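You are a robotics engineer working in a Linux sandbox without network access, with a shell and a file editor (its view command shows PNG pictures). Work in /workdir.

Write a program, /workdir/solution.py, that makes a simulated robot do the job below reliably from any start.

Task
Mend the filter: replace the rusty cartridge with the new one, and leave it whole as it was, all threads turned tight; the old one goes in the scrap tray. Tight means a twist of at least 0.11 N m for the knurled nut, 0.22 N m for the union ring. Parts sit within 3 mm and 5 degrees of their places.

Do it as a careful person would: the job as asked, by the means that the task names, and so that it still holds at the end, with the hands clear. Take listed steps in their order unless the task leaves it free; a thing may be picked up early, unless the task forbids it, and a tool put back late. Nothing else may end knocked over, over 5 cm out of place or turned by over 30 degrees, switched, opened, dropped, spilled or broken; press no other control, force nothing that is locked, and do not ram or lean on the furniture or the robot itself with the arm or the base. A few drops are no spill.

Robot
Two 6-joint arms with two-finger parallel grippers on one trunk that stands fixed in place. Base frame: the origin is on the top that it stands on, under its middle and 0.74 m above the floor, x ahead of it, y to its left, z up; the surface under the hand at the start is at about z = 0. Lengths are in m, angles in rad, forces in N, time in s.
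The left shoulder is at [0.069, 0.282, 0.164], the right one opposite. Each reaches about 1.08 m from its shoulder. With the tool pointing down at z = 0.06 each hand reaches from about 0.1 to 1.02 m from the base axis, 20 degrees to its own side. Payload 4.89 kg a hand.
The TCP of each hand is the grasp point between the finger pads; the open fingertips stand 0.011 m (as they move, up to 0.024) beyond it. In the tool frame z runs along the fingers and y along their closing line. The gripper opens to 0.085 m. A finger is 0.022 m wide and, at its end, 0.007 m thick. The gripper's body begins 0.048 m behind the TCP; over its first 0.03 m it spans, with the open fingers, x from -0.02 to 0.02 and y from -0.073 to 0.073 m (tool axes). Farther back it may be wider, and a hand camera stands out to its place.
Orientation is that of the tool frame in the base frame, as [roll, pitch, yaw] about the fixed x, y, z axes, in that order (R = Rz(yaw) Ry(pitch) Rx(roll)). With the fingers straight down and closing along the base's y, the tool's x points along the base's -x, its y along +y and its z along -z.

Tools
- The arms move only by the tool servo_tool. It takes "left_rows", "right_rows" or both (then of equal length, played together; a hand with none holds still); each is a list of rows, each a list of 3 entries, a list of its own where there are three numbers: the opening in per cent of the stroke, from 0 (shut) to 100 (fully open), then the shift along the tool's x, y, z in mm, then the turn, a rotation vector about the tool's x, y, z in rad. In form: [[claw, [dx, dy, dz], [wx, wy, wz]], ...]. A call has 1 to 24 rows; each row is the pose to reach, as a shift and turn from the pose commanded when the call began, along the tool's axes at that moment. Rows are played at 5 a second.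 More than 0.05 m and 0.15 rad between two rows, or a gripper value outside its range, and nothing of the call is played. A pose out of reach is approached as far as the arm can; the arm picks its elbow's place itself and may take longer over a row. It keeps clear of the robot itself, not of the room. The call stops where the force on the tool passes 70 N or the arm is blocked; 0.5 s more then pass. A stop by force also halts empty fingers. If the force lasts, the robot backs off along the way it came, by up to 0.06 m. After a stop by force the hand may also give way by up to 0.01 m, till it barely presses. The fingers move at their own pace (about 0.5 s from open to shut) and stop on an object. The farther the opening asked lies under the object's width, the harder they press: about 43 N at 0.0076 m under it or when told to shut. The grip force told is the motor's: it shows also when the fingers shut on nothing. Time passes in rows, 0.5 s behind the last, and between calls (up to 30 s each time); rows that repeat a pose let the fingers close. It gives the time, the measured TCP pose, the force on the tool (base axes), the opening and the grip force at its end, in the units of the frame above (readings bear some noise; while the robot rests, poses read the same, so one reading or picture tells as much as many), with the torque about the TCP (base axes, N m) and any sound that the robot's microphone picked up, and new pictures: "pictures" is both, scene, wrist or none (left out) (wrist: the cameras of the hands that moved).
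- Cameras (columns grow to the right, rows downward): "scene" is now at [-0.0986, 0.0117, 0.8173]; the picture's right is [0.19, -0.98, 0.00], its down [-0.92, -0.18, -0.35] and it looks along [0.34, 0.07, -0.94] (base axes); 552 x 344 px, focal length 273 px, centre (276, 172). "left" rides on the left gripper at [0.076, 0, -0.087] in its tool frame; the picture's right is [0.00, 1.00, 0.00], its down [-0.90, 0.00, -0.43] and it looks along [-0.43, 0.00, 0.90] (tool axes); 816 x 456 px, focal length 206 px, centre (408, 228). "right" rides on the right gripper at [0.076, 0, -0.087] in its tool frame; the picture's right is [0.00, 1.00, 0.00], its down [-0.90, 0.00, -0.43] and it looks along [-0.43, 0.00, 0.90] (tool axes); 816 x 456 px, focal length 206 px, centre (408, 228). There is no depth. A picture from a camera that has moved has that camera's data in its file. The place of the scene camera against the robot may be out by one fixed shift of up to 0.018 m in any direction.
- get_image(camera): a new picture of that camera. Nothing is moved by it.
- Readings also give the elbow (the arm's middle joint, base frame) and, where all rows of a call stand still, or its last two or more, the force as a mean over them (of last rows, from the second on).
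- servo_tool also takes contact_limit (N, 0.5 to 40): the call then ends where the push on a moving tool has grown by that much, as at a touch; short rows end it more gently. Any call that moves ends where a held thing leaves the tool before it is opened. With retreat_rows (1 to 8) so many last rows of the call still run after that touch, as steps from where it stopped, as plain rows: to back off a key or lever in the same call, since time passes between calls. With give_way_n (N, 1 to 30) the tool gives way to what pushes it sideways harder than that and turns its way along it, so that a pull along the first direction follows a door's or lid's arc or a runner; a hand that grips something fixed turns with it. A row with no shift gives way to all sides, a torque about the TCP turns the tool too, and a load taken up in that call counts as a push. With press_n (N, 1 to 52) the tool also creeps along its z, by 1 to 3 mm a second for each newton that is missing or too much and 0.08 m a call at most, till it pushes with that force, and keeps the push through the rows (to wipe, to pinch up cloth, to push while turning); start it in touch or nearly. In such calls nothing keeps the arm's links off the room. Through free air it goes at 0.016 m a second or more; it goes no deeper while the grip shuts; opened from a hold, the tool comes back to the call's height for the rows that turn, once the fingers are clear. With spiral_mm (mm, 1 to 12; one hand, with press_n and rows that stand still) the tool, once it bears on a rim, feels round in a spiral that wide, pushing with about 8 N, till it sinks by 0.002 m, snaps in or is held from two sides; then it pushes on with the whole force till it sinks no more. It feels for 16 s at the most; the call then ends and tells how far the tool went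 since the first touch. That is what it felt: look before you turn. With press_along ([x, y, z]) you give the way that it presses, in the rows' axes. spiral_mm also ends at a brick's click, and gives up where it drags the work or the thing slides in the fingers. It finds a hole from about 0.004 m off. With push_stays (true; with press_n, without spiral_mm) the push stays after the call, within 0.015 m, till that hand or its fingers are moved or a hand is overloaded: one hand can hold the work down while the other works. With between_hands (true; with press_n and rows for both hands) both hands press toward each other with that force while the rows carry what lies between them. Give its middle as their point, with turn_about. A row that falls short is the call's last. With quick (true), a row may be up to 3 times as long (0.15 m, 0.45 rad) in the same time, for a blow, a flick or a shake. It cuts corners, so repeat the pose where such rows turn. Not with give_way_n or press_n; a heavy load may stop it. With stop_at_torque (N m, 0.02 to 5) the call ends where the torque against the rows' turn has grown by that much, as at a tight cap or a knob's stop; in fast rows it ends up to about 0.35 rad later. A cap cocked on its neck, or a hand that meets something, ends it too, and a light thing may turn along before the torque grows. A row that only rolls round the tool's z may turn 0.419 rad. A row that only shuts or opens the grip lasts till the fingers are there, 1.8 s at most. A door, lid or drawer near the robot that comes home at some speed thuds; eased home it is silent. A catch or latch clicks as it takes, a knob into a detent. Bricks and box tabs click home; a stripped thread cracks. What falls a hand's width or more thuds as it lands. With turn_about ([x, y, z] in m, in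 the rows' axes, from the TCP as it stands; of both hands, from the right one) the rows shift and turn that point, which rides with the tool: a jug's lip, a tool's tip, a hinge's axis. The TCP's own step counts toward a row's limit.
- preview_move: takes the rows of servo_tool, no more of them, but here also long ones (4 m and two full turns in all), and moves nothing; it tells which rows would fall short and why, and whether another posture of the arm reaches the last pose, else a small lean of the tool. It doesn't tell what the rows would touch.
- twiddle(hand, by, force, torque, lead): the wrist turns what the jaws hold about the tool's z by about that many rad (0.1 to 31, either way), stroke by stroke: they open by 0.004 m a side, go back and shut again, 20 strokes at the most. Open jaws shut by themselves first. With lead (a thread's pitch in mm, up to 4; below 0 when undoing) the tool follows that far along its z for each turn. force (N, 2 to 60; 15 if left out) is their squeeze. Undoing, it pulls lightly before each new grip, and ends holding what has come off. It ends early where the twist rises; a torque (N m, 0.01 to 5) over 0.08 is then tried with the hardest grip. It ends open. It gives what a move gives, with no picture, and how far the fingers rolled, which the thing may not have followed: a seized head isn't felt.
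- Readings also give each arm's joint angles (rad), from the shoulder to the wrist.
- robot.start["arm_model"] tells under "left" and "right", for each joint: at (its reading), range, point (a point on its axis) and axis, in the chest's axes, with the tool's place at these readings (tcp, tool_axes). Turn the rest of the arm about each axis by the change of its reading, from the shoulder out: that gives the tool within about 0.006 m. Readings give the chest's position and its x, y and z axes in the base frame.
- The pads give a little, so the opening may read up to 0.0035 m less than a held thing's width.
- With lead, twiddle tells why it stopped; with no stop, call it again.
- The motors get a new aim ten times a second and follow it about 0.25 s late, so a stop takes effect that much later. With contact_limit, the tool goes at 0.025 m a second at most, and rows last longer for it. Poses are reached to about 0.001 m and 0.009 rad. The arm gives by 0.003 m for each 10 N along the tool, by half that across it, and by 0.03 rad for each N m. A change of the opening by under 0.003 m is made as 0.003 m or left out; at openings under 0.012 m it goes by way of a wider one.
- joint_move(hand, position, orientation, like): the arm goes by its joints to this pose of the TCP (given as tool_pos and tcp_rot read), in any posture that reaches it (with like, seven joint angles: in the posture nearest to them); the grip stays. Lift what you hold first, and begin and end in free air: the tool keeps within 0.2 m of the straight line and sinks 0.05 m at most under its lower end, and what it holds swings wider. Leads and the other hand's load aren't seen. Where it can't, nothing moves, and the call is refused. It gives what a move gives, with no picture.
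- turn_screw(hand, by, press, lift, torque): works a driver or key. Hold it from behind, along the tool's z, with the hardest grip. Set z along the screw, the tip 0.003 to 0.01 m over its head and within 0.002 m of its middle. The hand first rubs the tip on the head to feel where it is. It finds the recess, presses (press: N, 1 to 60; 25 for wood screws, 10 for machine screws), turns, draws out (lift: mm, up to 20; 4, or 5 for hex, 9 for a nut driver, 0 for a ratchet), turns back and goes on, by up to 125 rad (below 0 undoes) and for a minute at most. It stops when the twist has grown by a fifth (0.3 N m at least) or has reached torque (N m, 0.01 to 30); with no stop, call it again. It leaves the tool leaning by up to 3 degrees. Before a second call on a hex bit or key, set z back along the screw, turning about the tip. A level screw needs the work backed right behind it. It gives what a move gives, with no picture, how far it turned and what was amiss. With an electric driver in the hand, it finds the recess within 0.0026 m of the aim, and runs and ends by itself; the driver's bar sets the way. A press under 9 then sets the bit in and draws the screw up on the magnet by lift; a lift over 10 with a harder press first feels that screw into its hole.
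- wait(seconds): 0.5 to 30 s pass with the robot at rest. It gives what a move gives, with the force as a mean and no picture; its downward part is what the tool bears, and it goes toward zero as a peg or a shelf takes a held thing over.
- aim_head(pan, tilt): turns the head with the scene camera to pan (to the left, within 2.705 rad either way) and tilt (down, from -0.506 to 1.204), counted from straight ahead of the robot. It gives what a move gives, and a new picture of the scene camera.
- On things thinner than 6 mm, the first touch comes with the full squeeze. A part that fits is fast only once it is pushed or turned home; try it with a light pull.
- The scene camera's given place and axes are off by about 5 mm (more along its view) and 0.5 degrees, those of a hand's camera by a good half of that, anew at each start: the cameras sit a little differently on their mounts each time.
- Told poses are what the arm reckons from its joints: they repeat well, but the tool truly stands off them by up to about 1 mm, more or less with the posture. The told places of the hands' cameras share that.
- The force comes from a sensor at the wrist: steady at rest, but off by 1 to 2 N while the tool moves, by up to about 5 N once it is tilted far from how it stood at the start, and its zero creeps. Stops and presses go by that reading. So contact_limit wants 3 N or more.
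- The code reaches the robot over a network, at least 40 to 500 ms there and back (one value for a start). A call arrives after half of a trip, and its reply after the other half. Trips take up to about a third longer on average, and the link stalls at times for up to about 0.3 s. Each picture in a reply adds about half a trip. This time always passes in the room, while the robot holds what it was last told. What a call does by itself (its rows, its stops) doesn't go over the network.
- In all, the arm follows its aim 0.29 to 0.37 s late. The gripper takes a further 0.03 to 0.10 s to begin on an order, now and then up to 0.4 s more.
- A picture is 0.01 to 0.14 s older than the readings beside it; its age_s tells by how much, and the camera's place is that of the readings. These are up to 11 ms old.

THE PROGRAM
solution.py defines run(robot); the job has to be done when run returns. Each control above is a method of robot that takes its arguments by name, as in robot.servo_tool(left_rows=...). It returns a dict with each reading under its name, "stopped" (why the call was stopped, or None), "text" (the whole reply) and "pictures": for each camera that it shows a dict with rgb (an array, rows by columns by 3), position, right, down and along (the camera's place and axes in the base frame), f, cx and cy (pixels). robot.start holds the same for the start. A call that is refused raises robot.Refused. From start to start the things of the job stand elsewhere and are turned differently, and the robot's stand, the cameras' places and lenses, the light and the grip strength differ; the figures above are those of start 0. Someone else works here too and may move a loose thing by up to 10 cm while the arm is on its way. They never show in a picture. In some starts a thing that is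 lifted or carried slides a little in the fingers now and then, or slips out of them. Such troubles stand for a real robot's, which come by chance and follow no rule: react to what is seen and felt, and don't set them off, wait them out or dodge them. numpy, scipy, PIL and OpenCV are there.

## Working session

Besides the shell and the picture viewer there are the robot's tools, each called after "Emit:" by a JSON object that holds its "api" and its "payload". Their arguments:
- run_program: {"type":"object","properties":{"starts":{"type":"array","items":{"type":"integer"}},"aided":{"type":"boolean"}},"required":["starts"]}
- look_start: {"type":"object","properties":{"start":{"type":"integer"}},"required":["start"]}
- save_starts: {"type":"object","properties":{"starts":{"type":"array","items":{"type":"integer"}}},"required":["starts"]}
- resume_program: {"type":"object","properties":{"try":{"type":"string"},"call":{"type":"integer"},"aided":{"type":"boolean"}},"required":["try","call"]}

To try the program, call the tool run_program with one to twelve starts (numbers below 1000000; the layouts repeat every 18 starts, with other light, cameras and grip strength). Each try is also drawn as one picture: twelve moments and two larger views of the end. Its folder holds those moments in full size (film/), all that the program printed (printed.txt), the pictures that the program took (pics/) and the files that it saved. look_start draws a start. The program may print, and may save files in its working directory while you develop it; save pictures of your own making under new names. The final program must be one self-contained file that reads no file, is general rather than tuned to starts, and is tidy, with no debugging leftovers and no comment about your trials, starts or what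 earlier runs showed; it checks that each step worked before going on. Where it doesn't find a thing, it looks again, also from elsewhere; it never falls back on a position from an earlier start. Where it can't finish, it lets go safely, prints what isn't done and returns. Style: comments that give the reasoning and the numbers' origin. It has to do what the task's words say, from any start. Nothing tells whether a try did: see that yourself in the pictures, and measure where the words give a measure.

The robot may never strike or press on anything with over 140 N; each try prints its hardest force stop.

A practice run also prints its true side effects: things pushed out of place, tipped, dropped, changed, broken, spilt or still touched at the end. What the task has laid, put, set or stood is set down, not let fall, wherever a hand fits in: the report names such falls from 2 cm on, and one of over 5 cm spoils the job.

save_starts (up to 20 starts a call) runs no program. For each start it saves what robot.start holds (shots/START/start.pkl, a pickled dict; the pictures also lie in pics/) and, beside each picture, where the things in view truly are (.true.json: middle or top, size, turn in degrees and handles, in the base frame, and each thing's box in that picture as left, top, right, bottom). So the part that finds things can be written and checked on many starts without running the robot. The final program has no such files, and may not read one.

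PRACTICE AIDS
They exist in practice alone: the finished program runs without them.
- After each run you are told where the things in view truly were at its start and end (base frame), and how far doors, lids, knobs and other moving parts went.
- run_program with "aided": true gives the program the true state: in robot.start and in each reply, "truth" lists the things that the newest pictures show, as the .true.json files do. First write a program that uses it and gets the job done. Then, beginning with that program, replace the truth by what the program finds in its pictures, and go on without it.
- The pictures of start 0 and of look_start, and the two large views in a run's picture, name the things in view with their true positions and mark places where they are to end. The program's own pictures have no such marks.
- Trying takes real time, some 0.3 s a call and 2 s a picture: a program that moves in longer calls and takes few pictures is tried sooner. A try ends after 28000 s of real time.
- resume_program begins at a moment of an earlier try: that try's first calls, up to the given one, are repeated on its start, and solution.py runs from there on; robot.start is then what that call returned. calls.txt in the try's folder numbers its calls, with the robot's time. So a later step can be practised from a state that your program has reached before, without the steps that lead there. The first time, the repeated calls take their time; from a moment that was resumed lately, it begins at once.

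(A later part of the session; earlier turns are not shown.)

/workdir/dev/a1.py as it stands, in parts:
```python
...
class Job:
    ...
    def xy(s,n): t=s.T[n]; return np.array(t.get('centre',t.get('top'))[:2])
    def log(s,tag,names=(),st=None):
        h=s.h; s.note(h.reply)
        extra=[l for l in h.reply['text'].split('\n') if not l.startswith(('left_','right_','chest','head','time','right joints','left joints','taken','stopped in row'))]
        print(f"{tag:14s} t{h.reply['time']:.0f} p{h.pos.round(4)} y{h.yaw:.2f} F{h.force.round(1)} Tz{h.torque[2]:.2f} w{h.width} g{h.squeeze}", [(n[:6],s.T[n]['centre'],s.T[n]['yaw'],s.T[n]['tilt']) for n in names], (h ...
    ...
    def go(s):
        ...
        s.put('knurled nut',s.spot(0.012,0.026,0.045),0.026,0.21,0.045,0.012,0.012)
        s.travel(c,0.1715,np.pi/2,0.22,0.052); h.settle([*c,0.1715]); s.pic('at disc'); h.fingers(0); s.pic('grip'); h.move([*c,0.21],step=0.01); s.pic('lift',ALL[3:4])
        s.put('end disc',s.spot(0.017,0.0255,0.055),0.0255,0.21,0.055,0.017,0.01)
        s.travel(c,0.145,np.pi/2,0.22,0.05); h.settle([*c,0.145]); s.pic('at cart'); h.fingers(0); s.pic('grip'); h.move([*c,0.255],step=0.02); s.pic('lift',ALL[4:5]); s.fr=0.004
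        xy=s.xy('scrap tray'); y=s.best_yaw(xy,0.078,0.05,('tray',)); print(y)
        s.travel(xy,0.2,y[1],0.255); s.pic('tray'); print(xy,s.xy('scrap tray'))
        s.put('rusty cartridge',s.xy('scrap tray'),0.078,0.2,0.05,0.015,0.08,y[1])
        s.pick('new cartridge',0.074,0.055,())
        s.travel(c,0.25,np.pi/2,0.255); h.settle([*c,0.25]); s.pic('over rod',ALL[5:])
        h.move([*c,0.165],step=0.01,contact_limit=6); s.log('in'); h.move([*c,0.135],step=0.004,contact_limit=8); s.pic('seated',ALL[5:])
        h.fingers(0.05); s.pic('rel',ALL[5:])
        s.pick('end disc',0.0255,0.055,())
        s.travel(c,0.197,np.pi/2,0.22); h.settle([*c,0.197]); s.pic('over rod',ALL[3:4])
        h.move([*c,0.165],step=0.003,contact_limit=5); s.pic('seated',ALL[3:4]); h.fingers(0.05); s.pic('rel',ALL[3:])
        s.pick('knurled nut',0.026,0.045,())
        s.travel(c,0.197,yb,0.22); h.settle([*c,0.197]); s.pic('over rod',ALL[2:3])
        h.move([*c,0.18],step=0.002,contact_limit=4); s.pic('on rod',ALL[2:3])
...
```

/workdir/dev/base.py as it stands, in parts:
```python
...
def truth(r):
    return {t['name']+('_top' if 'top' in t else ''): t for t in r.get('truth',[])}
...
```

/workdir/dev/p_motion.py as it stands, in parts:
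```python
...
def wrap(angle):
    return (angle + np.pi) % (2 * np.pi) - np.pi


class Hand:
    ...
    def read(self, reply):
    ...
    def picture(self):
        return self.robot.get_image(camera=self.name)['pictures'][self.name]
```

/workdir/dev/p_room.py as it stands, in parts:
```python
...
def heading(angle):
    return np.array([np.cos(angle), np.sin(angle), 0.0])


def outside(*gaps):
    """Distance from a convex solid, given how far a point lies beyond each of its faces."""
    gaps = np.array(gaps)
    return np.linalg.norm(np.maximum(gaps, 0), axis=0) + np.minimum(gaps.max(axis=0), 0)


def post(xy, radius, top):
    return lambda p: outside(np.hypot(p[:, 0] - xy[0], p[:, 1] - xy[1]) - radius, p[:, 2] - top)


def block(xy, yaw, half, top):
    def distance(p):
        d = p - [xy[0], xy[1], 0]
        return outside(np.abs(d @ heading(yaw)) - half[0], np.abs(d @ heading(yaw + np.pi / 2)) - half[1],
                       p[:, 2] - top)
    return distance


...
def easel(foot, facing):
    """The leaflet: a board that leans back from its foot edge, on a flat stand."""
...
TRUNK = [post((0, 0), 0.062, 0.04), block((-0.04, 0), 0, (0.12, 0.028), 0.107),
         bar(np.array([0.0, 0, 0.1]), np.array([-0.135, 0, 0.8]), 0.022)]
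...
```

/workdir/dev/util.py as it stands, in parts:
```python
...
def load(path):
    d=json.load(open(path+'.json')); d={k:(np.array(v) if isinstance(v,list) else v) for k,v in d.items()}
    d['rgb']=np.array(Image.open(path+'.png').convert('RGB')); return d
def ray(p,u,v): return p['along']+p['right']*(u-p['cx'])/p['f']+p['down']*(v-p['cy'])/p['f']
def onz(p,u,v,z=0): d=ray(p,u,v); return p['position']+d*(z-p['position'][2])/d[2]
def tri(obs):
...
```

View /tmp/m.png

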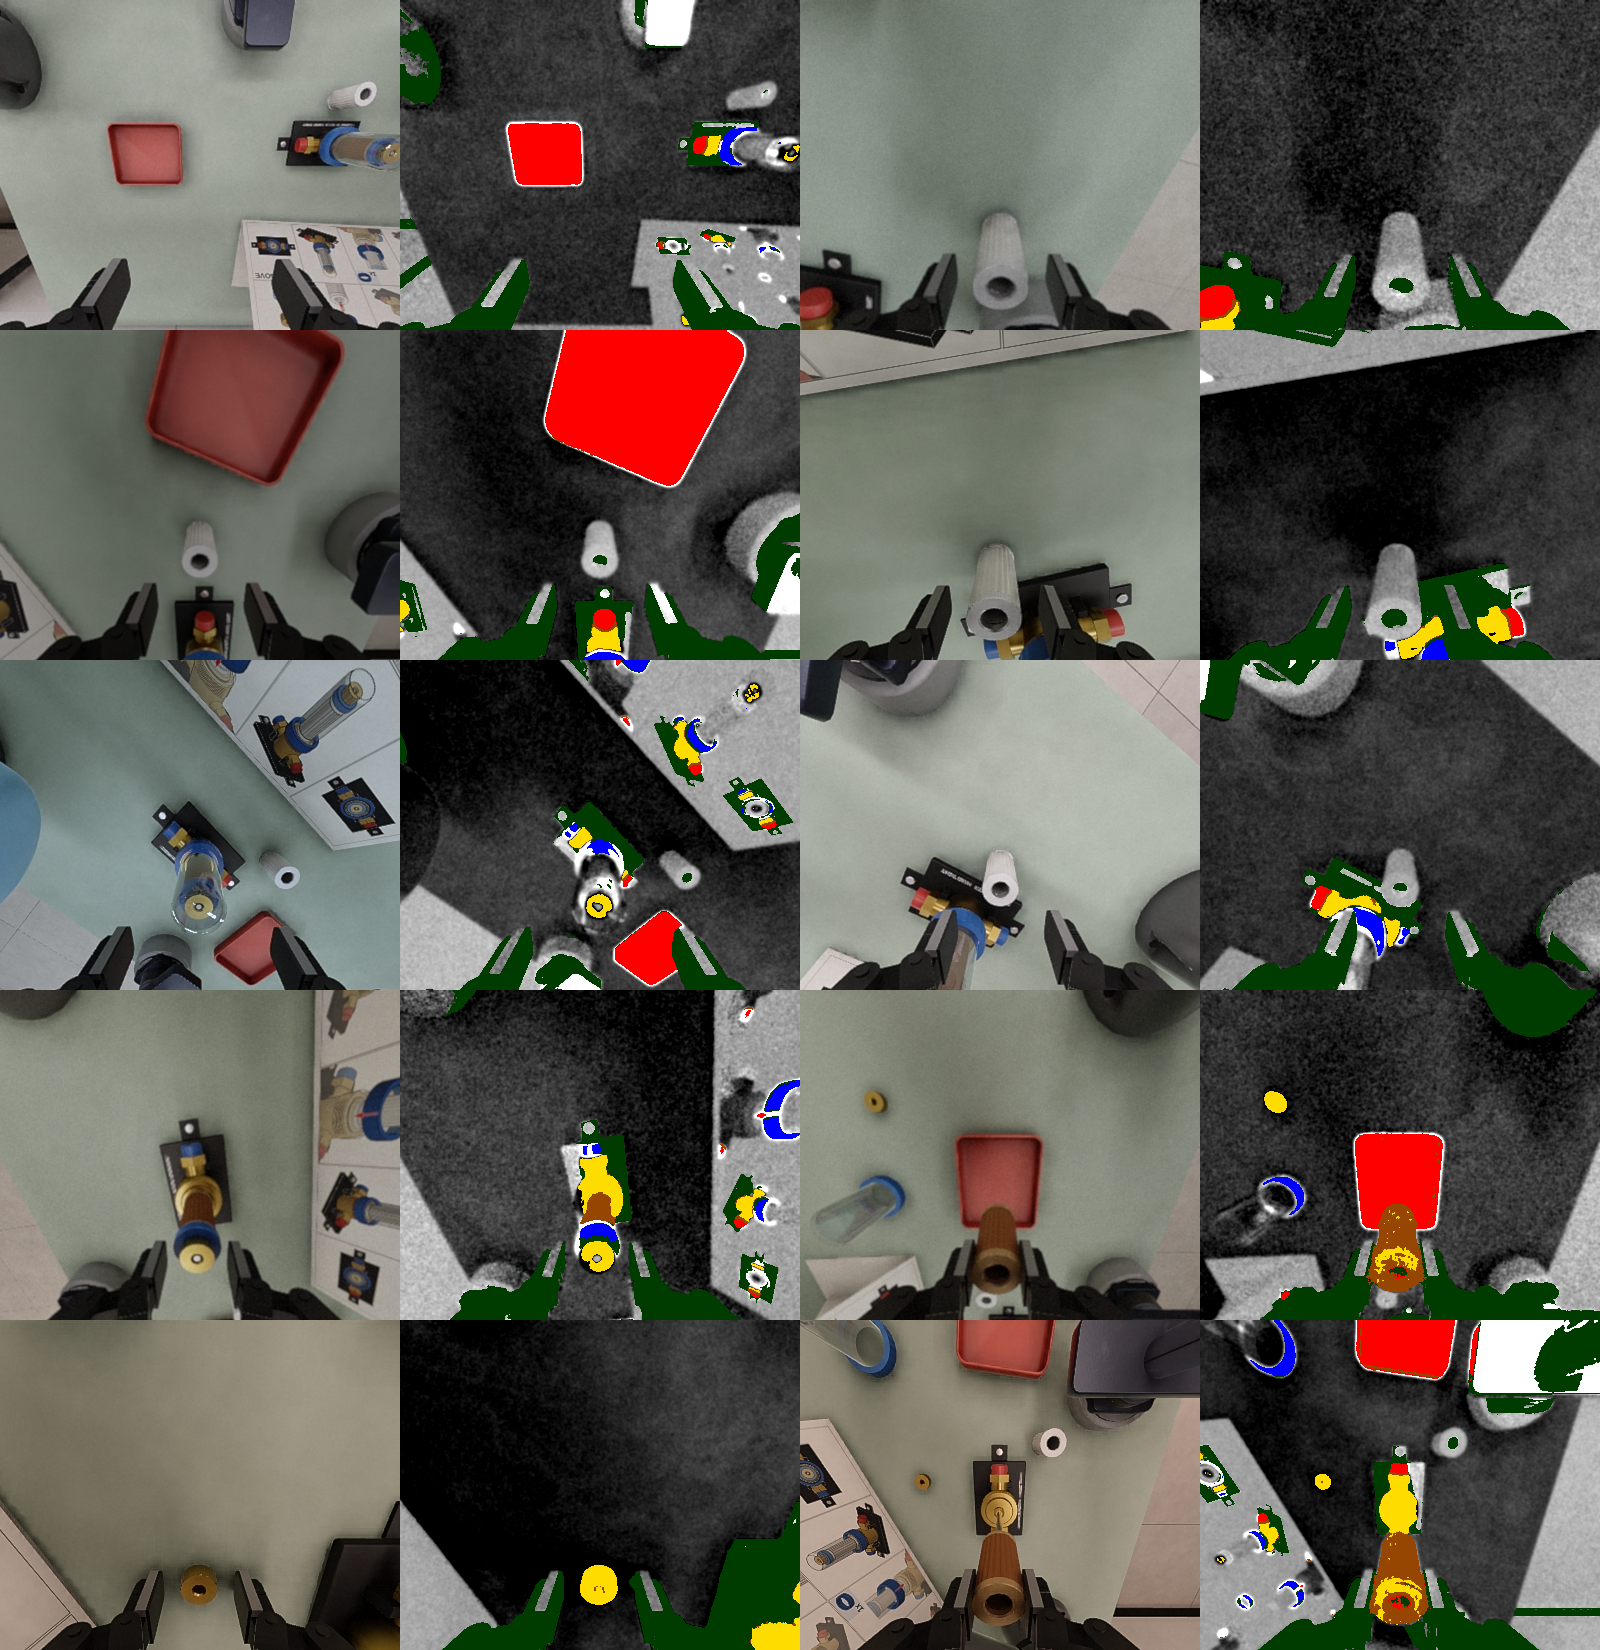

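```bash
cd /workdir && cat > dev/p_see.py <<'EOF'
# ---------------------------------------------------------------- seeing

def ramp(value, low, high):
    return np.clip((value - low) / (high - low), 0, 1).astype(np.float32)


def shades(rgb):
    """Per pixel, the logs of red/green, of blue/green and of green: shadows change only the last."""
    logs = np.log(cv2.GaussianBlur(rgb.astype(np.float32), (0, 0), 0.8) + 8)
    return np.dstack([logs[..., 0] - logs[..., 1], logs[..., 2] - logs[..., 1], logs[..., 1]])


class Camera:
    """What is learnt about the hand camera: its colour cast and the error of its mount."""

    def __init__(self):
        self.table = None
        self.mount = np.zeros(6)


class View:
    """One picture, with a map from 0 to 1 for each colour that matters."""

    def __init__(self, picture, camera):
        self.camera, self.rgb = camera, np.asarray(picture['rgb'])[..., :3].astype(np.float32)
        self.told_eye = np.array(picture['position'], float)
        self.told_axes = np.array([picture[key] for key in ('right', 'down', 'along')], float).T
        self.focal, self.middle = picture['f'], np.array([picture['cx'], picture['cy']]) - 0.5
        shade = shades(self.rgb)
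        if camera.table is None:
            # The first view is of the table top, which is mostly bare.
            top = np.mgrid[0.08:0.34:0.004, -0.3:0.25:0.004, 0:1].reshape(3, -1).T
            camera.table = np.median(self.sample(shade, self.project(top)), axis=0)
        red, blue, light = np.moveaxis(shade - camera.table, 2, 0)
        # Against the green table, white has red + blue = 0.13, the blue parts blue - red > 0.4,
        # brass and rust red - blue > 0.6 with little blue, and the tray red = 0.6 with blue = 0.
        plain = ramp(np.abs(red - blue), 0.25, 0.15) * ramp(light, -1.0, -0.7)
        self.maps = {'white': plain * ramp(red + blue, 0.04, 0.1),
                     'table': plain * ramp(red + blue, 0.1, 0.04),
                     'blue': ramp(blue - red, 0.15, 0.4),
                     'warm': ramp(red - blue, 0.2, 0.45) * ramp(blue + 0.2 * red, 0.0, -0.1),
                     'red': ramp(red, 0.25, 0.45) * ramp(blue + 0.2 * red, -0.1, 0.0)}

    @property
    def eye(self):
        return self.told_eye + self.told_axes @ self.camera.mount[:3]

    def project(self, points):
        axes = self.told_axes @ Rotation.from_rotvec(self.camera.mount[3:]).as_matrix()
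        seen = (points - self.eye) @ axes
        return self.middle + self.focal * seen[..., :2] / np.maximum(seen[..., 2:], 1e-3)

    @staticmethod
    def sample(image, pixels):
        """Interpolated values; zero outside the picture."""
        flat = np.clip(pixels, -9, 9999).reshape(-1, 2).astype(np.float32)
        grid = np.resize(flat, (len(flat) // 1000 + 1, 1000, 2))
        values = cv2.remap(image, grid, None, cv2.INTER_LINEAR)
        return values.reshape(-1, *image.shape[2:])[:len(flat)].reshape(pixels.shape[:-1] + image.shape[2:])

    def colour(self, name, pixels):
        return self.sample(self.maps[name], pixels)

    def outline(self, shape, centres, axis):
        """Silhouettes of a cylinder at several centres: points, outward normals, lengths."""
        eye = self.eye - centres
        along = eye @ axis
        front = eye - along[:, None] * axis + 1e-9
        away = np.linalg.norm(front, axis=1)
        front /= away[:, None]
        # The mantle is seen up to this angle either side. An end that faces the camera shows
        # the rest of its rim, one that doesn't shows that same arc.
        edge = np.arccos(np.minimum(1, shape.radius / away))[:, None]
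        arc, side = np.linspace(0, 1, 17), np.linspace(-1, 1, 8)[1:-1]
        angles, levels = [], []
        for end in (1, -1):
            sweep = np.where(end * along[:, None] > shape.height / 2, 2 * np.pi - 2 * edge, -2 * edge)
            angles += [end * edge * np.ones(len(side)), end * (edge + sweep * arc)]
            levels += [end * side, np.full(len(arc), end)]
        angles, levels = np.hstack(angles)[..., None], np.hstack(levels)[:, None]
        rim = np.cos(angles) * front[:, None] + np.sin(angles) * np.cross(axis, front)[:, None]
        points = self.project(centres[:, None] + shape.radius * rim + levels * axis * shape.height / 2)
        tangents = np.roll(points, -1, axis=1) - np.roll(points, 1, axis=1)
        lengths = np.linalg.norm(tangents, axis=2) + 1e-9
        normals = tangents[..., ::-1] * [1, -1] / lengths[..., None]
        outward = np.sum(normals * (points - points.mean(axis=1, keepdims=True)), axis=2)
        return points, normals * np.sign(outward)[..., None], lengths

    def match(self, shape, centres, axis):
        """The share of each silhouette that has the part's colour inside and another outside."""
        points, normals, lengths = self.outline(shape, centres, axis)
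        step = self.colour(shape.colour, points - 2 * normals) - self.colour(shape.colour, points + 3 * normals)
        return np.sum(step * lengths, axis=1) / lengths.sum(axis=1)

    def edges(self, shape, centre, axis):
        """Where the picture has the silhouette, to a fraction of a pixel, and a weight for each point."""
        points, normals, lengths = (a[0] for a in self.outline(shape, centre[None], axis))
        steps = np.arange(-3, 3.01, 0.25)
        across = points[:, None] + steps[:, None] * normals[:, None]
        slope = 0
        for slide in (-1, 0, 1):
            line = across + slide * normals[:, None, ::-1] * [1, -1]
            slope = slope + (self.sample(self.rgb, line + 0.8 * normals[:, None])
                             - self.sample(self.rgb, line - 0.8 * normals[:, None])) / 3
        grey = slope.mean(axis=2)
        strength = np.hypot(grey, 1.5 * np.linalg.norm(slope - grey[..., None], axis=2))
        strength *= np.exp(-steps ** 2 / 32)
        peak = np.maximum(strength - 0.75 * strength.max(axis=1, keepdims=True), 0) + 1e-9
        peak *= np.abs(steps - steps[strength.argmax(axis=1), None]) < 1.3
        found = points + normals * (peak @ steps / peak.sum(axis=1))[:, None]
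        fits = self.colour(shape.colour, found - 2 * normals) - self.colour(shape.colour, found + 3 * normals)
        weights = ramp(fits, 0.3, 0.7) * ramp(strength.max(axis=1), 3, 20) * np.minimum(lengths / 6, 1)
        return found, normals, weights

    def sees(self, point, solids):
        """Whether the point is in the picture with none of the solids in front of it."""
        pixel, line = self.project(point), np.linspace(point, self.eye, 40)
        return bool(np.all((pixel > 8) & (pixel < 2 * self.middle - 8))
                    and all(solid(line).min() > 0 for solid in solids))


def sharpen(views, stack, centre, axis, free=np.eye(3)[:2], calibrate=False):
    """Fit coaxial cylinders, (shape, offset along the axis), to the edges in the views by moving
    them along the free directions. Views from several sides also tell the camera's mount."""
    camera, count = views[0].camera, len(free)
    # Two pixels of the fit weigh as much as the stated error of the mount: 3 mm and 0.3 degrees.
    unit = np.r_[[0.001] * count, [0.003] * 3, [0.005] * 3]
    for _ in range(3):
        marks = [(view, shape, offset * axis, *view.edges(shape, centre + offset * axis, axis))
                 for view in views for shape, offset in stack]

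        def misses(x):
            x = x * unit[:len(x)]
            if calibrate:
                camera.mount = x[count:]
            at = centre + x[:count] @ free
            off = [np.sqrt(weights) * np.sum(normals * (view.outline(shape, at[None] + up, axis)[0][0] - found), axis=1)
                   for view, shape, up, found, normals, weights in marks]
            return np.concatenate(off + [0.05 * x[:count] / 0.001] + [x[count:] / unit[count:len(x)] / 4] * 16)

        first = np.r_[np.zeros(count), camera.mount / unit[count:]] if calibrate else np.zeros(count)
        best = least_squares(misses, first, loss='cauchy', f_scale=0.5).x
        misses(best)
        centre = centre + 0.001 * best[:count] @ free
    return centre


def grid(middle, reach, step):
    """Rows of all combinations of values within reach of the middle."""
    ranges = [m + s * np.arange(-int(r / s + 1e-6), int(r / s + 1e-6) + 1) for m, r, s in zip(middle, reach, step)]
    return np.array(np.meshgrid(*ranges, indexing='ij')).reshape(len(ranges), -1).T


def seek(views, stack, z, axis, solids, near=TABLE_MIDDLE, reach=TABLE_REACH):
    """The best match for coaxial cylinders with their centre at height z: (score, centre).
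    The leaflet shows pictures of all the parts, so a match counts only in plain sight."""
    def scores(centres):
        return np.mean([view.match(shape, centres + offset * axis, axis)
                        for view in views for shape, offset in stack], axis=0)

    lead = stack[0][0]
    step = min(0.003, 0.015 * (views[0].eye[2] - z))
    centres = grid([*near, z], [*reach, 0], [step, step, 1])
    around = np.array([0.7 * lead.radius * heading(a) for a in np.arange(6) * np.pi / 3])
    tinted = np.max([view.colour(lead.colour, view.project(centres[:, None] + around)).mean(axis=1)
                     for view in views], axis=0)
    centres = centres[tinted > 0.15]
    for solid in solids:
        centres = centres[solid(centres + [0, 0, 0.005]) > 0]
    rough = scores(centres) if len(centres) else np.zeros(0)
    while len(rough) and rough.max() > 0.15:
        centre = centres[rough.argmax()]
        if any(view.sees(centre + [0, 0, lead.height / 2 * axis[2]], solids) for view in views):
            close = grid(centre, [step, step, 0], [step / 3, step / 3, 1])
            fine = scores(close)
            return fine.max(), close[fine.argmax()]
        rough[np.linalg.norm(centres - centre, axis=1) < 0.012] = 0
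    return 0.0, None


def seek_border(views, points, normals, inner, outer, middle, reach):
    """The (x, y, yaw) of a thing that has the inner colour just inside its border points and the
    outer one just outside, searched from coarse to fine: (score, pose)."""
    size = np.linalg.norm(points[:, :2], axis=1).max()
    for margin in (0.016, 0.008, 0.004):
        step = 0.7 * margin * np.array([1, 1, 1 / size])
        poses = grid(middle, reach, step)
        total = np.zeros(len(poses))
        for yaw in np.unique(poses[:, 2]):
            rows = poses[:, 2] == yaw
            turn = Rotation.from_euler('z', yaw).as_matrix()
            at = (poses[rows] * [1, 1, 0])[:, None] + points @ turn.T
            for view in views:
                step_in = (inner(view, view.project(at - margin * normals @ turn.T))
                           * outer(view, view.project(at + margin * normals @ turn.T)))
                total[rows] += step_in.mean(axis=1) / len(views)
        middle, reach = poses[total > 0.97 * total.max() - 1e-9], 2 * step
        middle = middle[np.all(np.abs(middle - poses[total.argmax()]) <= reach, axis=1)].mean(axis=0)
    return total.max(), middle


def seek_leaflet(views):
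    """The middle of the leaflet's foot edge and the way that it faces, which is toward the robot."""
    up = np.array([-np.sin(LEAFLET_LEAN), 0, np.cos(LEAFLET_LEAN)])
    across = np.array([0.0, 1.0, 0.0])
    points = [s * across for s in np.linspace(-0.19, 0.19, 12)]
    normals = [(up - [0, 0, up[2]]) / up[0]] * 12
    for side in (-1, 1):
        points += [side * LEAFLET_WIDTH / 2 * across + s * up for s in np.linspace(0.01, 0.1, 5)]
        normals += [side * across] * 5
    return seek_border(views, np.array(points), np.array(normals), lambda view, at: view.colour('white', at),
                       lambda view, at: view.colour('table', at), [0.35, 0.05, np.pi], [0.2, 0.4, 0.8])


def seek_tray(views, near=TABLE_MIDDLE, reach=TABLE_REACH):
    points, normals = [], []
    for k in range(4):
        out, along = heading(k * np.pi / 2), heading((k + 1) * np.pi / 2)
        half_out, half_along = TRAY_HALF[k % 2], TRAY_HALF[1 - k % 2]
        points += [half_out * out + s * half_along * along + [0, 0, TRAY_RIM] for s in np.linspace(-0.7, 0.7, 5)]
        normals += [out] * 5
    return seek_border(views, np.array(points), np.array(normals), lambda view, at: view.colour('red', at),
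                       lambda view, at: 1 - view.colour('red', at), [*near, 0], [*reach, np.pi / 2])
EOF
cat > dev/p_head.py <<'EOF'
from collections import namedtuple

import cv2
import numpy as np
from scipy.optimize import least_squares
from scipy.spatial.transform import Rotation

UP = np.array([0.0, 0.0, 1.0])

# The robot, from its arm model.
STROKE = 0.085
RIGHT_BASE, LEFT_BASE = np.array([0.06, -0.42]), np.array([0.06, 0.42])
SHOULDER_Z, WRIST_BACK, WRIST_ASIDE = 0.164, 0.242, 0.1333
LEAFLET_WIDTH, LEAFLET_DEPTH, LEAFLET_HEIGHT, LEAFLET_LEAN = 0.42, 0.195, 0.265, np.radians(24)
TABLE_MIDDLE, TABLE_REACH = (0.27, 0.02), (0.3, 0.44)
TRAY_HALF, TRAY_RIM, TRAY_FLOOR = (0.065, 0.055), 0.025, 0.004
Shape = namedtuple('Shape', 'colour radius height')
RING_S, DISC_S, NUT_S = Shape('blue', 0.0295, 0.018), Shape('blue', 0.017, 0.009), Shape('warm', 0.0115, 0.012)
NEW_S, OLD_S = Shape('white', 0.015, 0.075), Shape('warm', 0.015, 0.075)
EOF
cat > dev/v1.py <<'EOF'
import sys,glob,json,time
sys.path.insert(0,'/workdir/dev'); from util import load
exec(''.join(open('/workdir/dev/p_%s.py'%n).read()+'\n' for n in ('head','motion','room','see')))
np.set_printoptions(precision=1,suppress=True,linewidth=200)
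for r in sorted(glob.glob('/workdir/runs/010_start*')):
    t0=time.time()
    T=json.load(open(r+'/truth.json')); xy=lambda n:np.array(T[n].get('centre',T[n].get('top'))[:2]); c=xy('union ring')
    cam=Camera(); V=[View(load(f[:-4]),cam) for f in sorted(glob.glob(r+'/pics/*right.png'))[1:]]
    s,lf=seek_leaflet(V[:2]); f=np.radians(T['leaflet']['yaw'])-np.pi/2; foot=xy('leaflet')+0.0965*heading(f)[:2]
    o='%s leaf %.2f %s %.1f'%(r[-2:],s,(lf[:2]-foot)*1000,np.degrees(wrap(lf[2]-f)))
    S=TRUNK+[easel(lf[:2],lf[2])]
    s,tr=seek_tray(V[:2]); o+=' tray %.2f %s %.1f'%(s,(tr[:2]-xy('scrap tray'))*1000,np.degrees(wrap(2*(tr[2]-np.radians(T['scrap tray']['yaw'])))/2))
    st=[(RING_S,0),(NUT_S,0.096)]
    s,p=seek(V[:2],st,0.065,UP,S); o+=' filt %.2f %s'%(s,(p[:2]-c)*1000)
    s,p=seek(V[3:7],st,0.065,UP,S,p[:2],(0.01,0.01)); o+=' %.2f %s'%(s,(p[:2]-c)*1000)
    p=sharpen(V[3:7],st,p,UP,calibrate=True); o+=' cal %s %s'%((p[:2]-c)*1000,cam.mount*1000)
    S+=[post(c,0.024,0.18),post(c,0.03,0.075),block(c,0,(0.037,0.058),0.008),block(c,0,(0.014,0.058),0.045)]
    o+='\n      '
    for v in V[:3]+V[-2:]:
        s,p=seek([v],[(NEW_S,0)],0.0375,UP,S)
        if p is not None: p=sharpen([v],[(NEW_S,0)],p,UP); o+=' new %.2f %s'%(s,(p[:2]-xy('new cartridge'))*1000)
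        else: o+=' none'
    print(o,'%.1fs'%(time.time()-t0))
EOF
python dev/v1.py
```

```text
18 leaf 0.89 [2.  4.1] 0.8 tray 0.87 [-0.2  5.4] -0.3 filt 0.54 [-2.  4.] 0.30 [ 2. -2.] cal [ 0.8 -0.2] [-2.7 -0.1 -0.6 -4.8 -3.2 -0.9]
       new 1.00 [0.7 0.4] new 0.90 [314.6 -95.6] new 0.89 [ 1.2 -0.8] new 0.96 [0.9 0.5] new 0.94 [0.8 1.2] 3.2s
19 leaf 0.81 [5.4 1. ] -0.7 tray 0.45 [ 7.1 16. ] 89.5 filt 0.47 [1. 1.] 0.42 [1. 0.] cal [0.8 0.1] [-1.2 -0.9 -3.7 -1.3 -1.8 -0.6]
       new 0.91 [ 398.2 -338.5] new 0.94 [ 0.4 -0.1] new 0.89 [0.3 0.2] new 0.97 [0.4 0.8] new 0.97 [-0.3  0.8] 2.5s
20 leaf 0.86 [ 5.6 -0.3] 0.5 tray 0.98 [1.  2.3] 0.6 filt 0.55 [0. 0.] 0.50 [ 1. -1.] cal [ 0.7 -0.8] [ 0.7 -1.4 -0.3 -3.8 -2.6 -1.4]
       new 0.90 [ 266.1 -585.1] new 0.96 [1.4 0.2] new 0.98 [0.9 0.1] new 0.92 [ 0.8 -0. ] new 0.91 [0.8 0.5] 2.7s
21 leaf 0.70 [ 1.4 -1.8] -0.1 tray 0.88 [-1.6  0.5] 0.4 filt 0.48 [-1.  0.] 0.45 [0. 0.] cal [-0.3  0. ] [ 0.4 -0.1 -2.1 -3.5 -0.2 -0.1]
       new 0.96 [ 0.5 -0. ] new 0.91 [258.1 -85.9] new 0.82 [-1.4 -1.9] new 0.92 [-0.8  0.6] new 0.89 [-0.8  0.7] 2.6s
22 leaf 0.84 [ 8.9 -2. ] -0.5 tray 0.84 [6.3 2.2] -0.4 filt 0.42 [ 6. -2.] 0.33 [-1. -1.] cal [-0.4 -0.8] [-1.1 -3.4 -9.   0.1 -0.7 -0.1]
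       new 0.99 [ 0.2 -0.3] new 0.92 [-1. -2.] new 0.90 [-0.4 -2.4] new 0.93 [-1.2 -0.2] new 0.92 [-1.3  0.6] 2.6s
23 leaf 0.82 [5.3 3.5] -0.2 tray 0.84 [2.3 4.6] -1.1 filt 0.47 [1. 1.] 0.40 [ 2. -1.] cal [ 1.3 -0.2] [-1.  -0.5 -0.8 -2.7 -1.9 -0.6]
       new 0.91 [ 489.  -257.1] new 0.89 [490.  508.7] new 0.59 [ 0.7 -1.6] new 0.83 [1.6 0.4] new 0.78 [1.1 0.9] 2.6s
24 leaf 0.87 [ 4.2 -1.4] 0.4 tray 0.94 [1.3 2.3] 0.8 filt 0.46 [0. 0.] 0.47 [0. 0.] cal [-0.3  0.1] [-1.  -0.4 -4.4 -2.2  3.6  1.8]
       new 1.00 [0.9 0.4] new 0.91 [ 332.4 -110.4] new 0.87 [-0.4 -0.5] new 0.99 [0.3 0.3] new 0.98 [0.1 0.8] 2.2s
25 leaf 0.90 [1.  1.1] -0.8 tray 0.97 [-1.1  4.1] -0.2 filt 0.41 [1. 1.] 0.42 [1. 0.] cal [-0.6  0.7] [ 0.3  0.6 -3.1 -3.5 -2.4 -1.2]
       new 0.91 [ 405.1 -572.3] new 0.96 [-0.6  1.5] new 0.82 [-1.5  1.2] new 0.73 [-0.8 -0.5] new 0.69 [-1.1 -0.4] 2.8s
26 leaf 0.82 [ 2.8 -5.4] 0.3 tray 0.88 [ 0.7 -3.5] 0.5 filt 0.52 [-1. -6.] 0.25 [-4. -1.] cal [-0.5 -1. ] [ 4.6  0.6 -5.  -2.8  0.3 -0.5]
       new 0.96 [0.2 2.6] new 0.99 [0.8 0.1] new 1.00 [-0.4 -0.3] new 0.88 [-1.1 -0.1] new 0.84 [-1.6  0.2] 2.7s
27 leaf 0.79 [ 4.2 -5.3] -0.0 tray 0.87 [-0.2 -1.6] -0.3 filt 0.48 [ 1. -3.] 0.34 [-1.  0.] cal [-0.8  0.1] [ 2.9 -1.6 -3.  -2.5  1.  -0. ]
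       new 0.91 [ 288.6 -545. ] new 0.98 [-0.6 -0.3] new 0.99 [ 0.3 -0.4] new 0.78 [-1.5 -0.4] new 0.70 [-1.7 -0.3] 2.7s
28 leaf 0.74 [ 1.8 -0.4] -0.3 tray 0.87 [-2.1  1.7] -0.3 filt 0.46 [-2. -1.] 0.38 [ 0. -2.] cal [ 0.4 -0.4] [-0.6  1.2 -2.9 -4.  -0.1  0. ]
       new 0.90 [ 404.4 -497.1] new 0.97 [0.1 0.2] new 0.83 [0.2 0.1] new 0.92 [1.6 0.4] new 0.93 [1.9 0.2] 2.7s
29 leaf 0.79 [ 0.8 -2.7] 0.8 tray 0.86 [-0.2  0.4] 0.3 filt 0.51 [-2. -5.] 0.25 [-4.  2.] cal [0.1 0.8] [ 3.4  1.6 -3.6 -4.1  2.6  0.5]
       new 0.86 [ 454.1 -260.9] new 0.91 [452.  480.1] new 0.70 [ 0.7 -0.8] new 0.97 [-0.   1.2] new 0.89 [0.2 2.2] 2.8s
```

```bash
cd /workdir && cat > dev/lib.py <<'EOF'
import sys,glob,json,time,re,os
sys.path.insert(0,'/workdir/dev'); from util import load
from PIL import Image
exec(''.join(open('/workdir/dev/p_%s.py'%n).read()+'\n' for n in ('head','motion','room','see')))
np.set_printoptions(precision=1,suppress=True,linewidth=200)
def overlay(v,items,size=70,z=4):
    c=v.project(np.mean([c for s,c,a in items],axis=0)).astype(int); x0,y0=c-size//2
    im=cv2.getRectSubPix(v.rgb,(size,size),(float(x0+(size-1)/2),float(y0+(size-1)/2))); im=cv2.resize(im,None,fx=z,fy=z,interpolation=cv2.INTER_CUBIC).clip(0,255).astype(np.uint8)
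    T=lambda p:((p-[x0,y0]+0.5)*z-0.5)
    for s,c,a in items:
        P=v.outline(s,c[None],a)[0][0]; cv2.polylines(im,[(T(P)*16).astype(np.int32)],True,(255,0,255),1,cv2.LINE_AA,4)
        f,n,w=v.edges(s,c,a)
        for q,k in zip(f,w):
            if k>0.1: cv2.circle(im,tuple((T(q)*16).astype(int).tolist()),24,(0,255,0) if k>0.4 else (255,255,255),-1,cv2.LINE_AA,4)
    return im
def sheet(ims,cols,out='/tmp/m.png'):
    ims=list(ims)
    while len(ims)%cols: ims.append(ims[0]*0)
    Image.fromarray(np.vstack([np.hstack(ims[i:i+cols]) for i in range(0,len(ims),cols)])).save(out)
def tagged(run):
    fs=sorted(glob.glob(run+'/pics/*right.png'))[1:]; ls=[l for l in open(run+'/printed.txt') if l.startswith('pic ')]
    return [(l[4:15].strip(),f[:-4],l) for f,l in zip(fs,ls)]
EOF
cat > dev/v2.py <<'EOF'
exec(open('/workdir/dev/lib.py').read())
ims=[]
for run,c in (('runs/009_start0',(0.19,0.15)),('runs/009_start16',(0.14,0.15))):
    cam=Camera(); L=tagged(run); V=[View(load(f),cam) for t,f,l in L]; tags=[t for t,f,l in L]
    st=[(RING_S,0),(NUT_S,0.096)]
    s,p=seek(V[2:6],st,0.065,UP,[],c,(0.01,0.01)); p=sharpen(V[2:6],st,p,UP,calibrate=True); print((p[:2]-c)*1000,cam.mount*1000)
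    ims+=[overlay(v,[(s,p+o*UP,UP) for s,o in st],100,3) for v in (V[2],V[3],V[5],V[tags.index('at bowl')])]
    ims.append(overlay(V[tags.index('at ring')],[(RING_S,p,UP)],150,2))
    k=tags.index('nut'); st=[(NUT_S,0),(DISC_S,-0.0105)]; p=p+[0,0,0.096]
    p=sharpen(V[k:k+6],st,p,UP,calibrate=True); print((p[:2]-c)*1000,cam.mount*1000)
    ims+=[overlay(v,[(s,p+o*UP,UP) for s,o in st],75,4) for v in V[k+1:k+6:2]]
    ims.append(overlay(V[tags.index('at disc')],[(DISC_S,p-0.0105*UP,UP)],75,4))
    ims.append(overlay(V[tags.index('at cart')],[(OLD_S,p-0.0525*UP,UP)],100,3))
sheet(ims,5)
EOF
python dev/v2.py
```

```text
[ 0.4 -0.2] [  1.7  -0.6 -10.2  -1.7   0.1  -0.3]
[ 0.4 -0.5] [  1.8  -1.5 -14.4  -3.    0.6  -0.1]
[ 0.2 -1.2] [ 0.5  0.1 -3.6 -3.5  1.6  0.6]
[ 0.3 -1.2] [ 0.8 -0.5 -5.9 -5.7 -0.4 -0.5]
```

View /tmp/m.png

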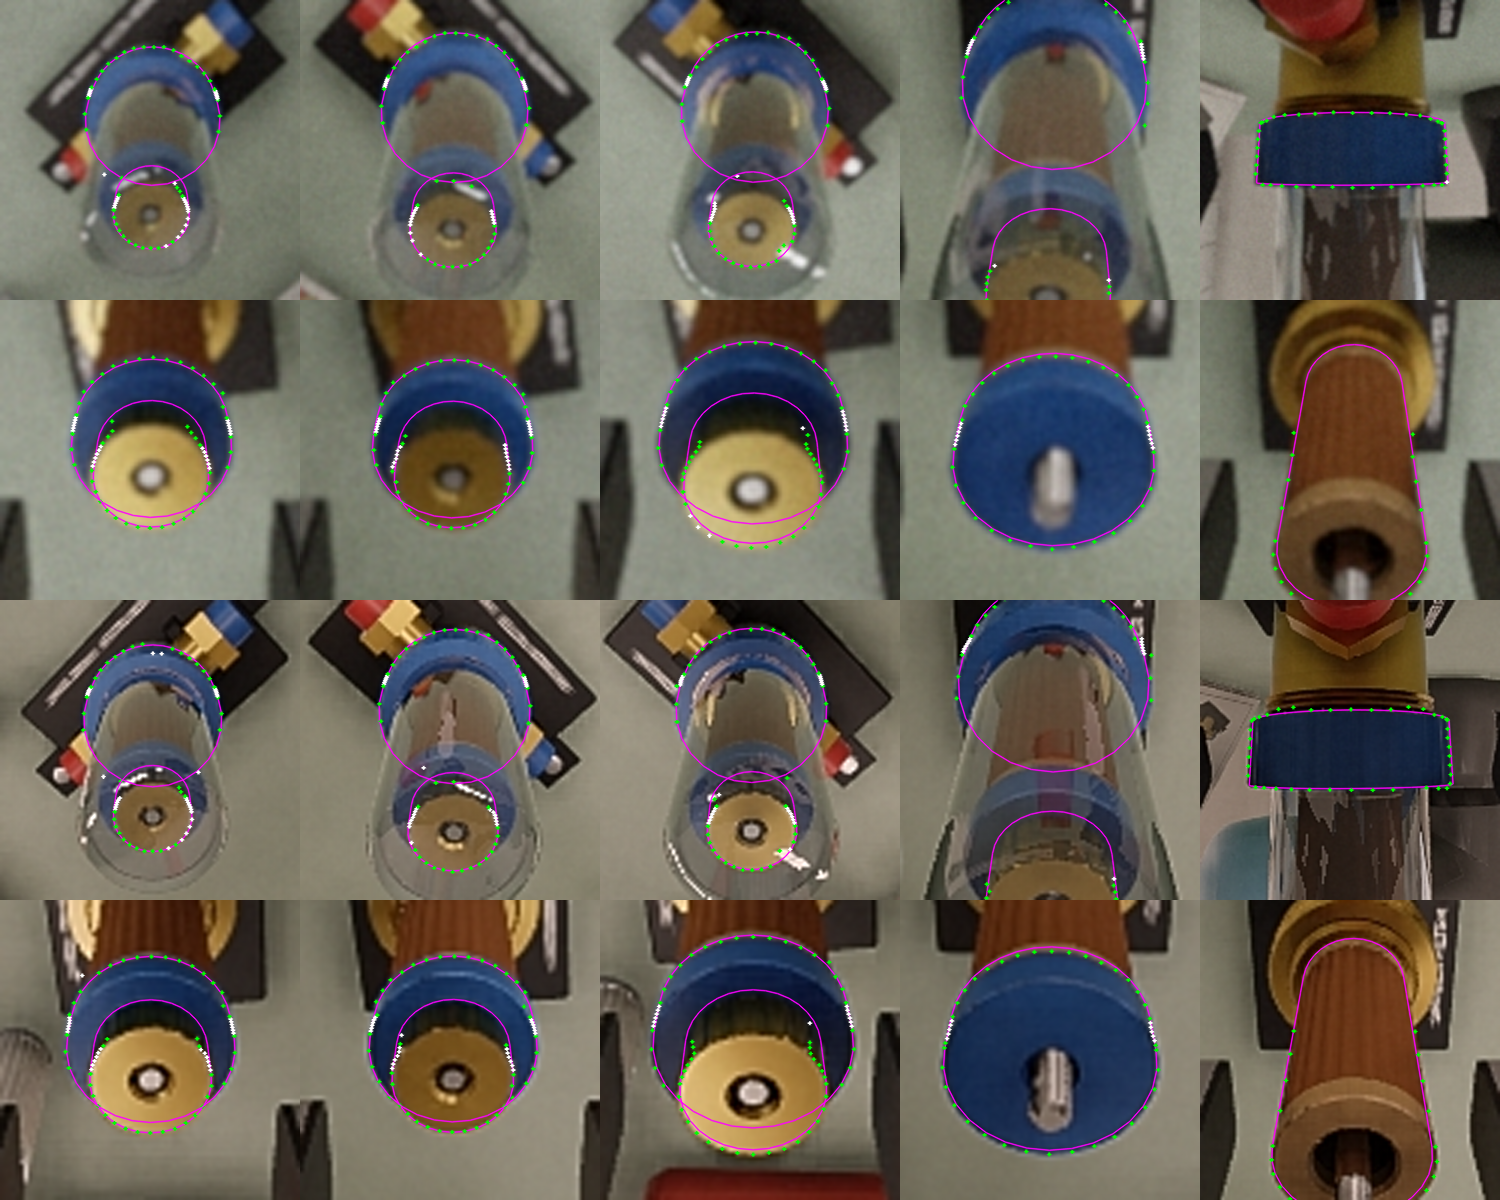

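```bash
cd /workdir && python - <<'EOF'
s=open('dev/p_see.py').read()
s=s.replace("unit = np.r_[[0.001] * count, [0.003] * 3, [0.005] * 3]","unit = np.r_[[0.001] * count, 0.003, 0.003, 0.006, [0.005] * 3]")
open('dev/p_see.py','w').write(s)
EOF
cat >> dev/p_head.py <<'EOF'
FACE_S = Shape('warm', 0.0113, 0.0)
EOF
cat > dev/v3.py <<'EOF'
exec(open('/workdir/dev/lib.py').read())
import ast
ims=[]
SH={'knurle':NUT_S,'end di':DISC_S,'new ca':NEW_S,'rusty ':OLD_S,'filter':RING_S}
for run,c in (('runs/009_start0',(0.19,0.15)),('runs/009_start16',(0.14,0.15))):
    cam=Camera(); L=tagged(run); V=[View(load(f),cam) for t,f,l in L]; tags=[t for t,f,l in L]
    st=[(RING_S,0),(FACE_S,0.102)]
    s,p=seek(V[2:6],st,0.065,UP,[],c,(0.01,0.01)); p=sharpen(V[2:6],st,p,UP,calibrate=True); print(s,(p[:2]-c)*1000,cam.mount*1000)
    k=tags.index('nut'); st=[(FACE_S,0),(DISC_S,-0.0165)]; p=p+[0,0,0.102]
    p=sharpen(V[k:k+6],st,p,UP,calibrate=True); print((p[:2]-c)*1000,cam.mount*1000)
    for v,(t,f,l) in zip(V,L):
        m=re.search(r"\[\('(.{6})', (\[.*?\])",l)
        if not m or m[1] not in SH or t in('cal','side') or t.startswith(('tight','ring','screw')): continue
        X=np.array(ast.literal_eval(m[2])); sh=SH[m[1]]
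        if m[1]=='filter': X[2]-=0.047
        s,q=seek([v],[(sh,0)],X[2],UP,[],X[:2],(0.02,0.02))
        if q is None: print(t,m[1],'none'); continue
        q=sharpen([v],[(sh,0)],q,UP); q3=sharpen([v],[(sh,0)],q,UP,np.eye(3))
        print('%-9s %s z%.3f s%.2f'%(t,m[1],X[2],s),(q-X)[:2]*1000,' 3d',(q3-X)*1000)
        if t in ('at','grip','over rod','put'): ims.append(overlay(v,[(sh,q,UP)],100,2))
sheet(ims,8)
EOF
python dev/v3.py
```

```text
0.49407134808195347 [ 0.4 -0.3] [ 1.6 -0.5 -9.1 -0.3  0.2 -0.2]
[ 0.5 -0.5] [  1.7  -0.7 -13.    0.5   0.6  -0.1]
over      filter z0.021 s0.60 [-0.1 -2.8]  3d [-0.1 -1.  -8.6]
put       filter z0.009 s0.64 [ 0.3 -0.5]  3d [ 0.3 -0.9  1.7]
lift      knurle z0.190 s0.95 [-0.3 -1.1]  3d [-1.2 -2.  -1.7]
over      knurle z0.014 s0.96 [0.5 0.4]  3d [ 0.6  1.3 -1.3]
put       knurle z0.006 s1.00 [0.5 0.4]  3d [ 0.5  1.5 -1.5]
lift      end di z0.190 s0.94 [1.1 0.4]  3d [ 1.1  0.9 -0.9]
over      end di z0.018 s0.93 [0.6 0.6]  3d [ 0.6  1.1 -0.7]
put       end di z0.005 s1.00 [0.2 0.6]  3d [ 0.2  0.9 -0.4]
lift      rusty  z0.219 s0.84 [0.7 0.6]  3d [0.7 0.3 0.3]
over      rusty  z0.054 s0.95 [0.4 0.8]  3d [ 0.3 -1.8  2.5]
put       rusty  z0.042 s0.99 [0.9 0.7]  3d [ 0.9 -1.1  1.9]
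above     new ca z0.038 s0.96 [0.7 0.1]  3d [ 0.8 -0.8  1.5]
at        new ca z0.038 s0.94 [0.7 0.9]  3d [0.7 0.2 1. ]
grip      new ca z0.038 s0.93 [0.2 0.7]  3d [ 0.  -0.7  1.7]
over rod  new ca z0.213 s0.92 [ 0.6 -0.4]  3d [ 0.4 -2.2  4.5]
seated    new ca z0.109 s0.87 [ 0.5 -1.7]  3d [ 0.2 -3.1  3.1]
rel       new ca z0.109 s0.95 [ 0.3 -0.7]  3d [ 0.3 -2.1  3.4]
above     end di z0.005 s1.00 [0. 0.]  3d [-0.4  1.4 -3.2]
at        end di z0.005 s1.00 [-0.1  0.6]  3d [-0.2  1.1 -0.7]
grip      end di z0.005 s0.93 [-0.1  0.5]  3d [-0.3  1.2 -1. ]
over rod  end di z0.176 s0.97 [0.6 0.2]  3d [ 0.7  0.9 -0.9]
seated    end di z0.151 s0.98 [-0.1  0.1]  3d [ 0.   1.4 -2.1]
rel       end di z0.151 s1.00 [0.1 0.1]  3d [ 0.1  1.1 -1.6]
above     knurle z0.006 s1.00 [ 0.6 -0.1]  3d [ 0.6  2.6 -5.7]
at        knurle z0.006 s1.00 [0.4 0.8]  3d [ 0.4  1.5 -1.1]
grip      knurle z0.006 s0.94 [0.9 0.7]  3d [ 1.   1.6 -1.2]
over rod  knurle z0.175 s0.92 [-0.9 -0.7]  3d [-1.  -0.8 -0.4]
on rod    knurle z0.167 s0.94 [ 0.1 -0.6]  3d [ 0.1 -0.7 -0.1]
rel       knurle z0.166 s0.99 [ 0.  -0.4]  3d [ 0.2 -0.4  0.3]
above     filter z0.009 s0.62 [-0.2 -0.6]  3d [-0.  -1.   3.2]
at        filter z0.009 s0.64 [ 1.4 -0.8]  3d [ 1.3 -1.2  1.6]
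grip      filter z0.009 s0.63 [0.6 0.3]  3d [ 0.6 -0.3  2.3]
0.6228088174912719 [ 0.2 -1.2] [ 0.5 -0.1 -2.9 -3.6  1.6  0.6]
[ 0.3 -1.2] [ 0.8 -0.2 -4.8 -3.5 -0.2 -0.4]
over      filter z0.021 s0.57 [ 0.3 -4.6]  3d [  0.5  -2.6 -10.1]
put       filter z0.009 s0.65 [ 0.2 -2.2]  3d [ 0.2 -2.2  0. ]
lift      knurle z0.190 s0.97 [-0.1 -2.4]  3d [-0.5 -2.8 -0.8]
over      knurle z0.018 s0.95 [ 0.5 -0.7]  3d [ 0.6  0.2 -1.4]
put       knurle z0.006 s1.00 [ 0.7 -0.3]  3d [ 0.7  0.6 -1.3]
lift      end di z0.189 s0.97 [ 0.3 -0.5]  3d [ 0.3  0.  -0.7]
over      end di z0.018 s0.96 [ 0.2 -1.1]  3d [ 0.3  0.3 -2.1]
put       end di z0.005 s1.00 [ 0.1 -0.7]  3d [ 0.1  0.1 -1.3]
lift      rusty  z0.218 s0.83 [-0.   0.7]  3d [-0.1  0.1  0.6]
over      rusty  z0.053 s0.93 [-0.3  0.6]  3d [-0.3  0.4  0.2]
put       rusty  z0.042 s1.00 [-0.2 -0.3]  3d [-0.2 -1.4  1.1]
above     new ca z0.038 s0.95 [ 0.8 -0.8]  3d [ 0.8 -1.   0.5]
at        new ca z0.038 s0.68 [ 0.9 -0.1]  3d [ 0.9  0.2 -0.3]
grip      new ca z0.038 s0.58 [ 0.4 -1.1]  3d [ 0.3 -1.7  0.6]
over rod  new ca z0.214 s0.91 [ 0.6 -1.1]  3d [ 0.7 -1.9  1.8]
seated    new ca z0.109 s0.78 [ 0.4 -2.1]  3d [ 0.4 -2.7  1.2]
rel       new ca z0.109 s0.93 [ 0.4 -2.2]  3d [ 0.4 -2.9  1.4]
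above     end di z0.005 s1.00 [ 0.2 -1.5]  3d [ 0.2 -0.6 -2.2]
at        end di z0.005 s1.00 [ 0.3 -0.8]  3d [ 0.3  0.  -1.3]
grip      end di z0.005 s0.94 [ 0.8 -0.7]  3d [ 0.7  0.5 -1.8]
over rod  end di z0.176 s0.98 [-0.2 -0.5]  3d [-0.2  0.2 -0.9]
seated    end di z0.151 s1.00 [-0.2 -0.7]  3d [-0.2  0.4 -1.7]
rel       end di z0.151 s1.00 [-0.1 -0.5]  3d [-0.1  0.1 -1. ]
above     knurle z0.006 s1.00 [ 0.9 -0.9]  3d [ 0.3  1.2 -4.8]
at        knurle z0.006 s1.00 [-0.2  1.2]  3d [-0.4  2.3 -0.8]
grip      knurle z0.006 s0.22 [-0.1  0.5]  3d [-0.3  1.1 -0.4]
over rod  knurle z0.006 s1.00 [ 1.4 -0.2]  3d [  8.7  -2.5 -26.5]
on rod    knurle z0.006 s1.00 [ 1.3 -0.5]  3d [  8.6  -2.6 -25.4]
rel       knurle z0.006 s1.00 [ 1.4 -0.4]  3d [  6.8  -1.2 -21.4]
above     filter z0.009 s0.63 [ 0.4 -2.4]  3d [ 0.4 -2.4 -0.1]
at        filter z0.009 s0.64 [ 0.5 -2.3]  3d [ 0.5 -2.3  0.1]
grip      filter z0.009 s0.65 [ 0.3 -1.9]  3d [ 0.3 -2.   0.4]
```

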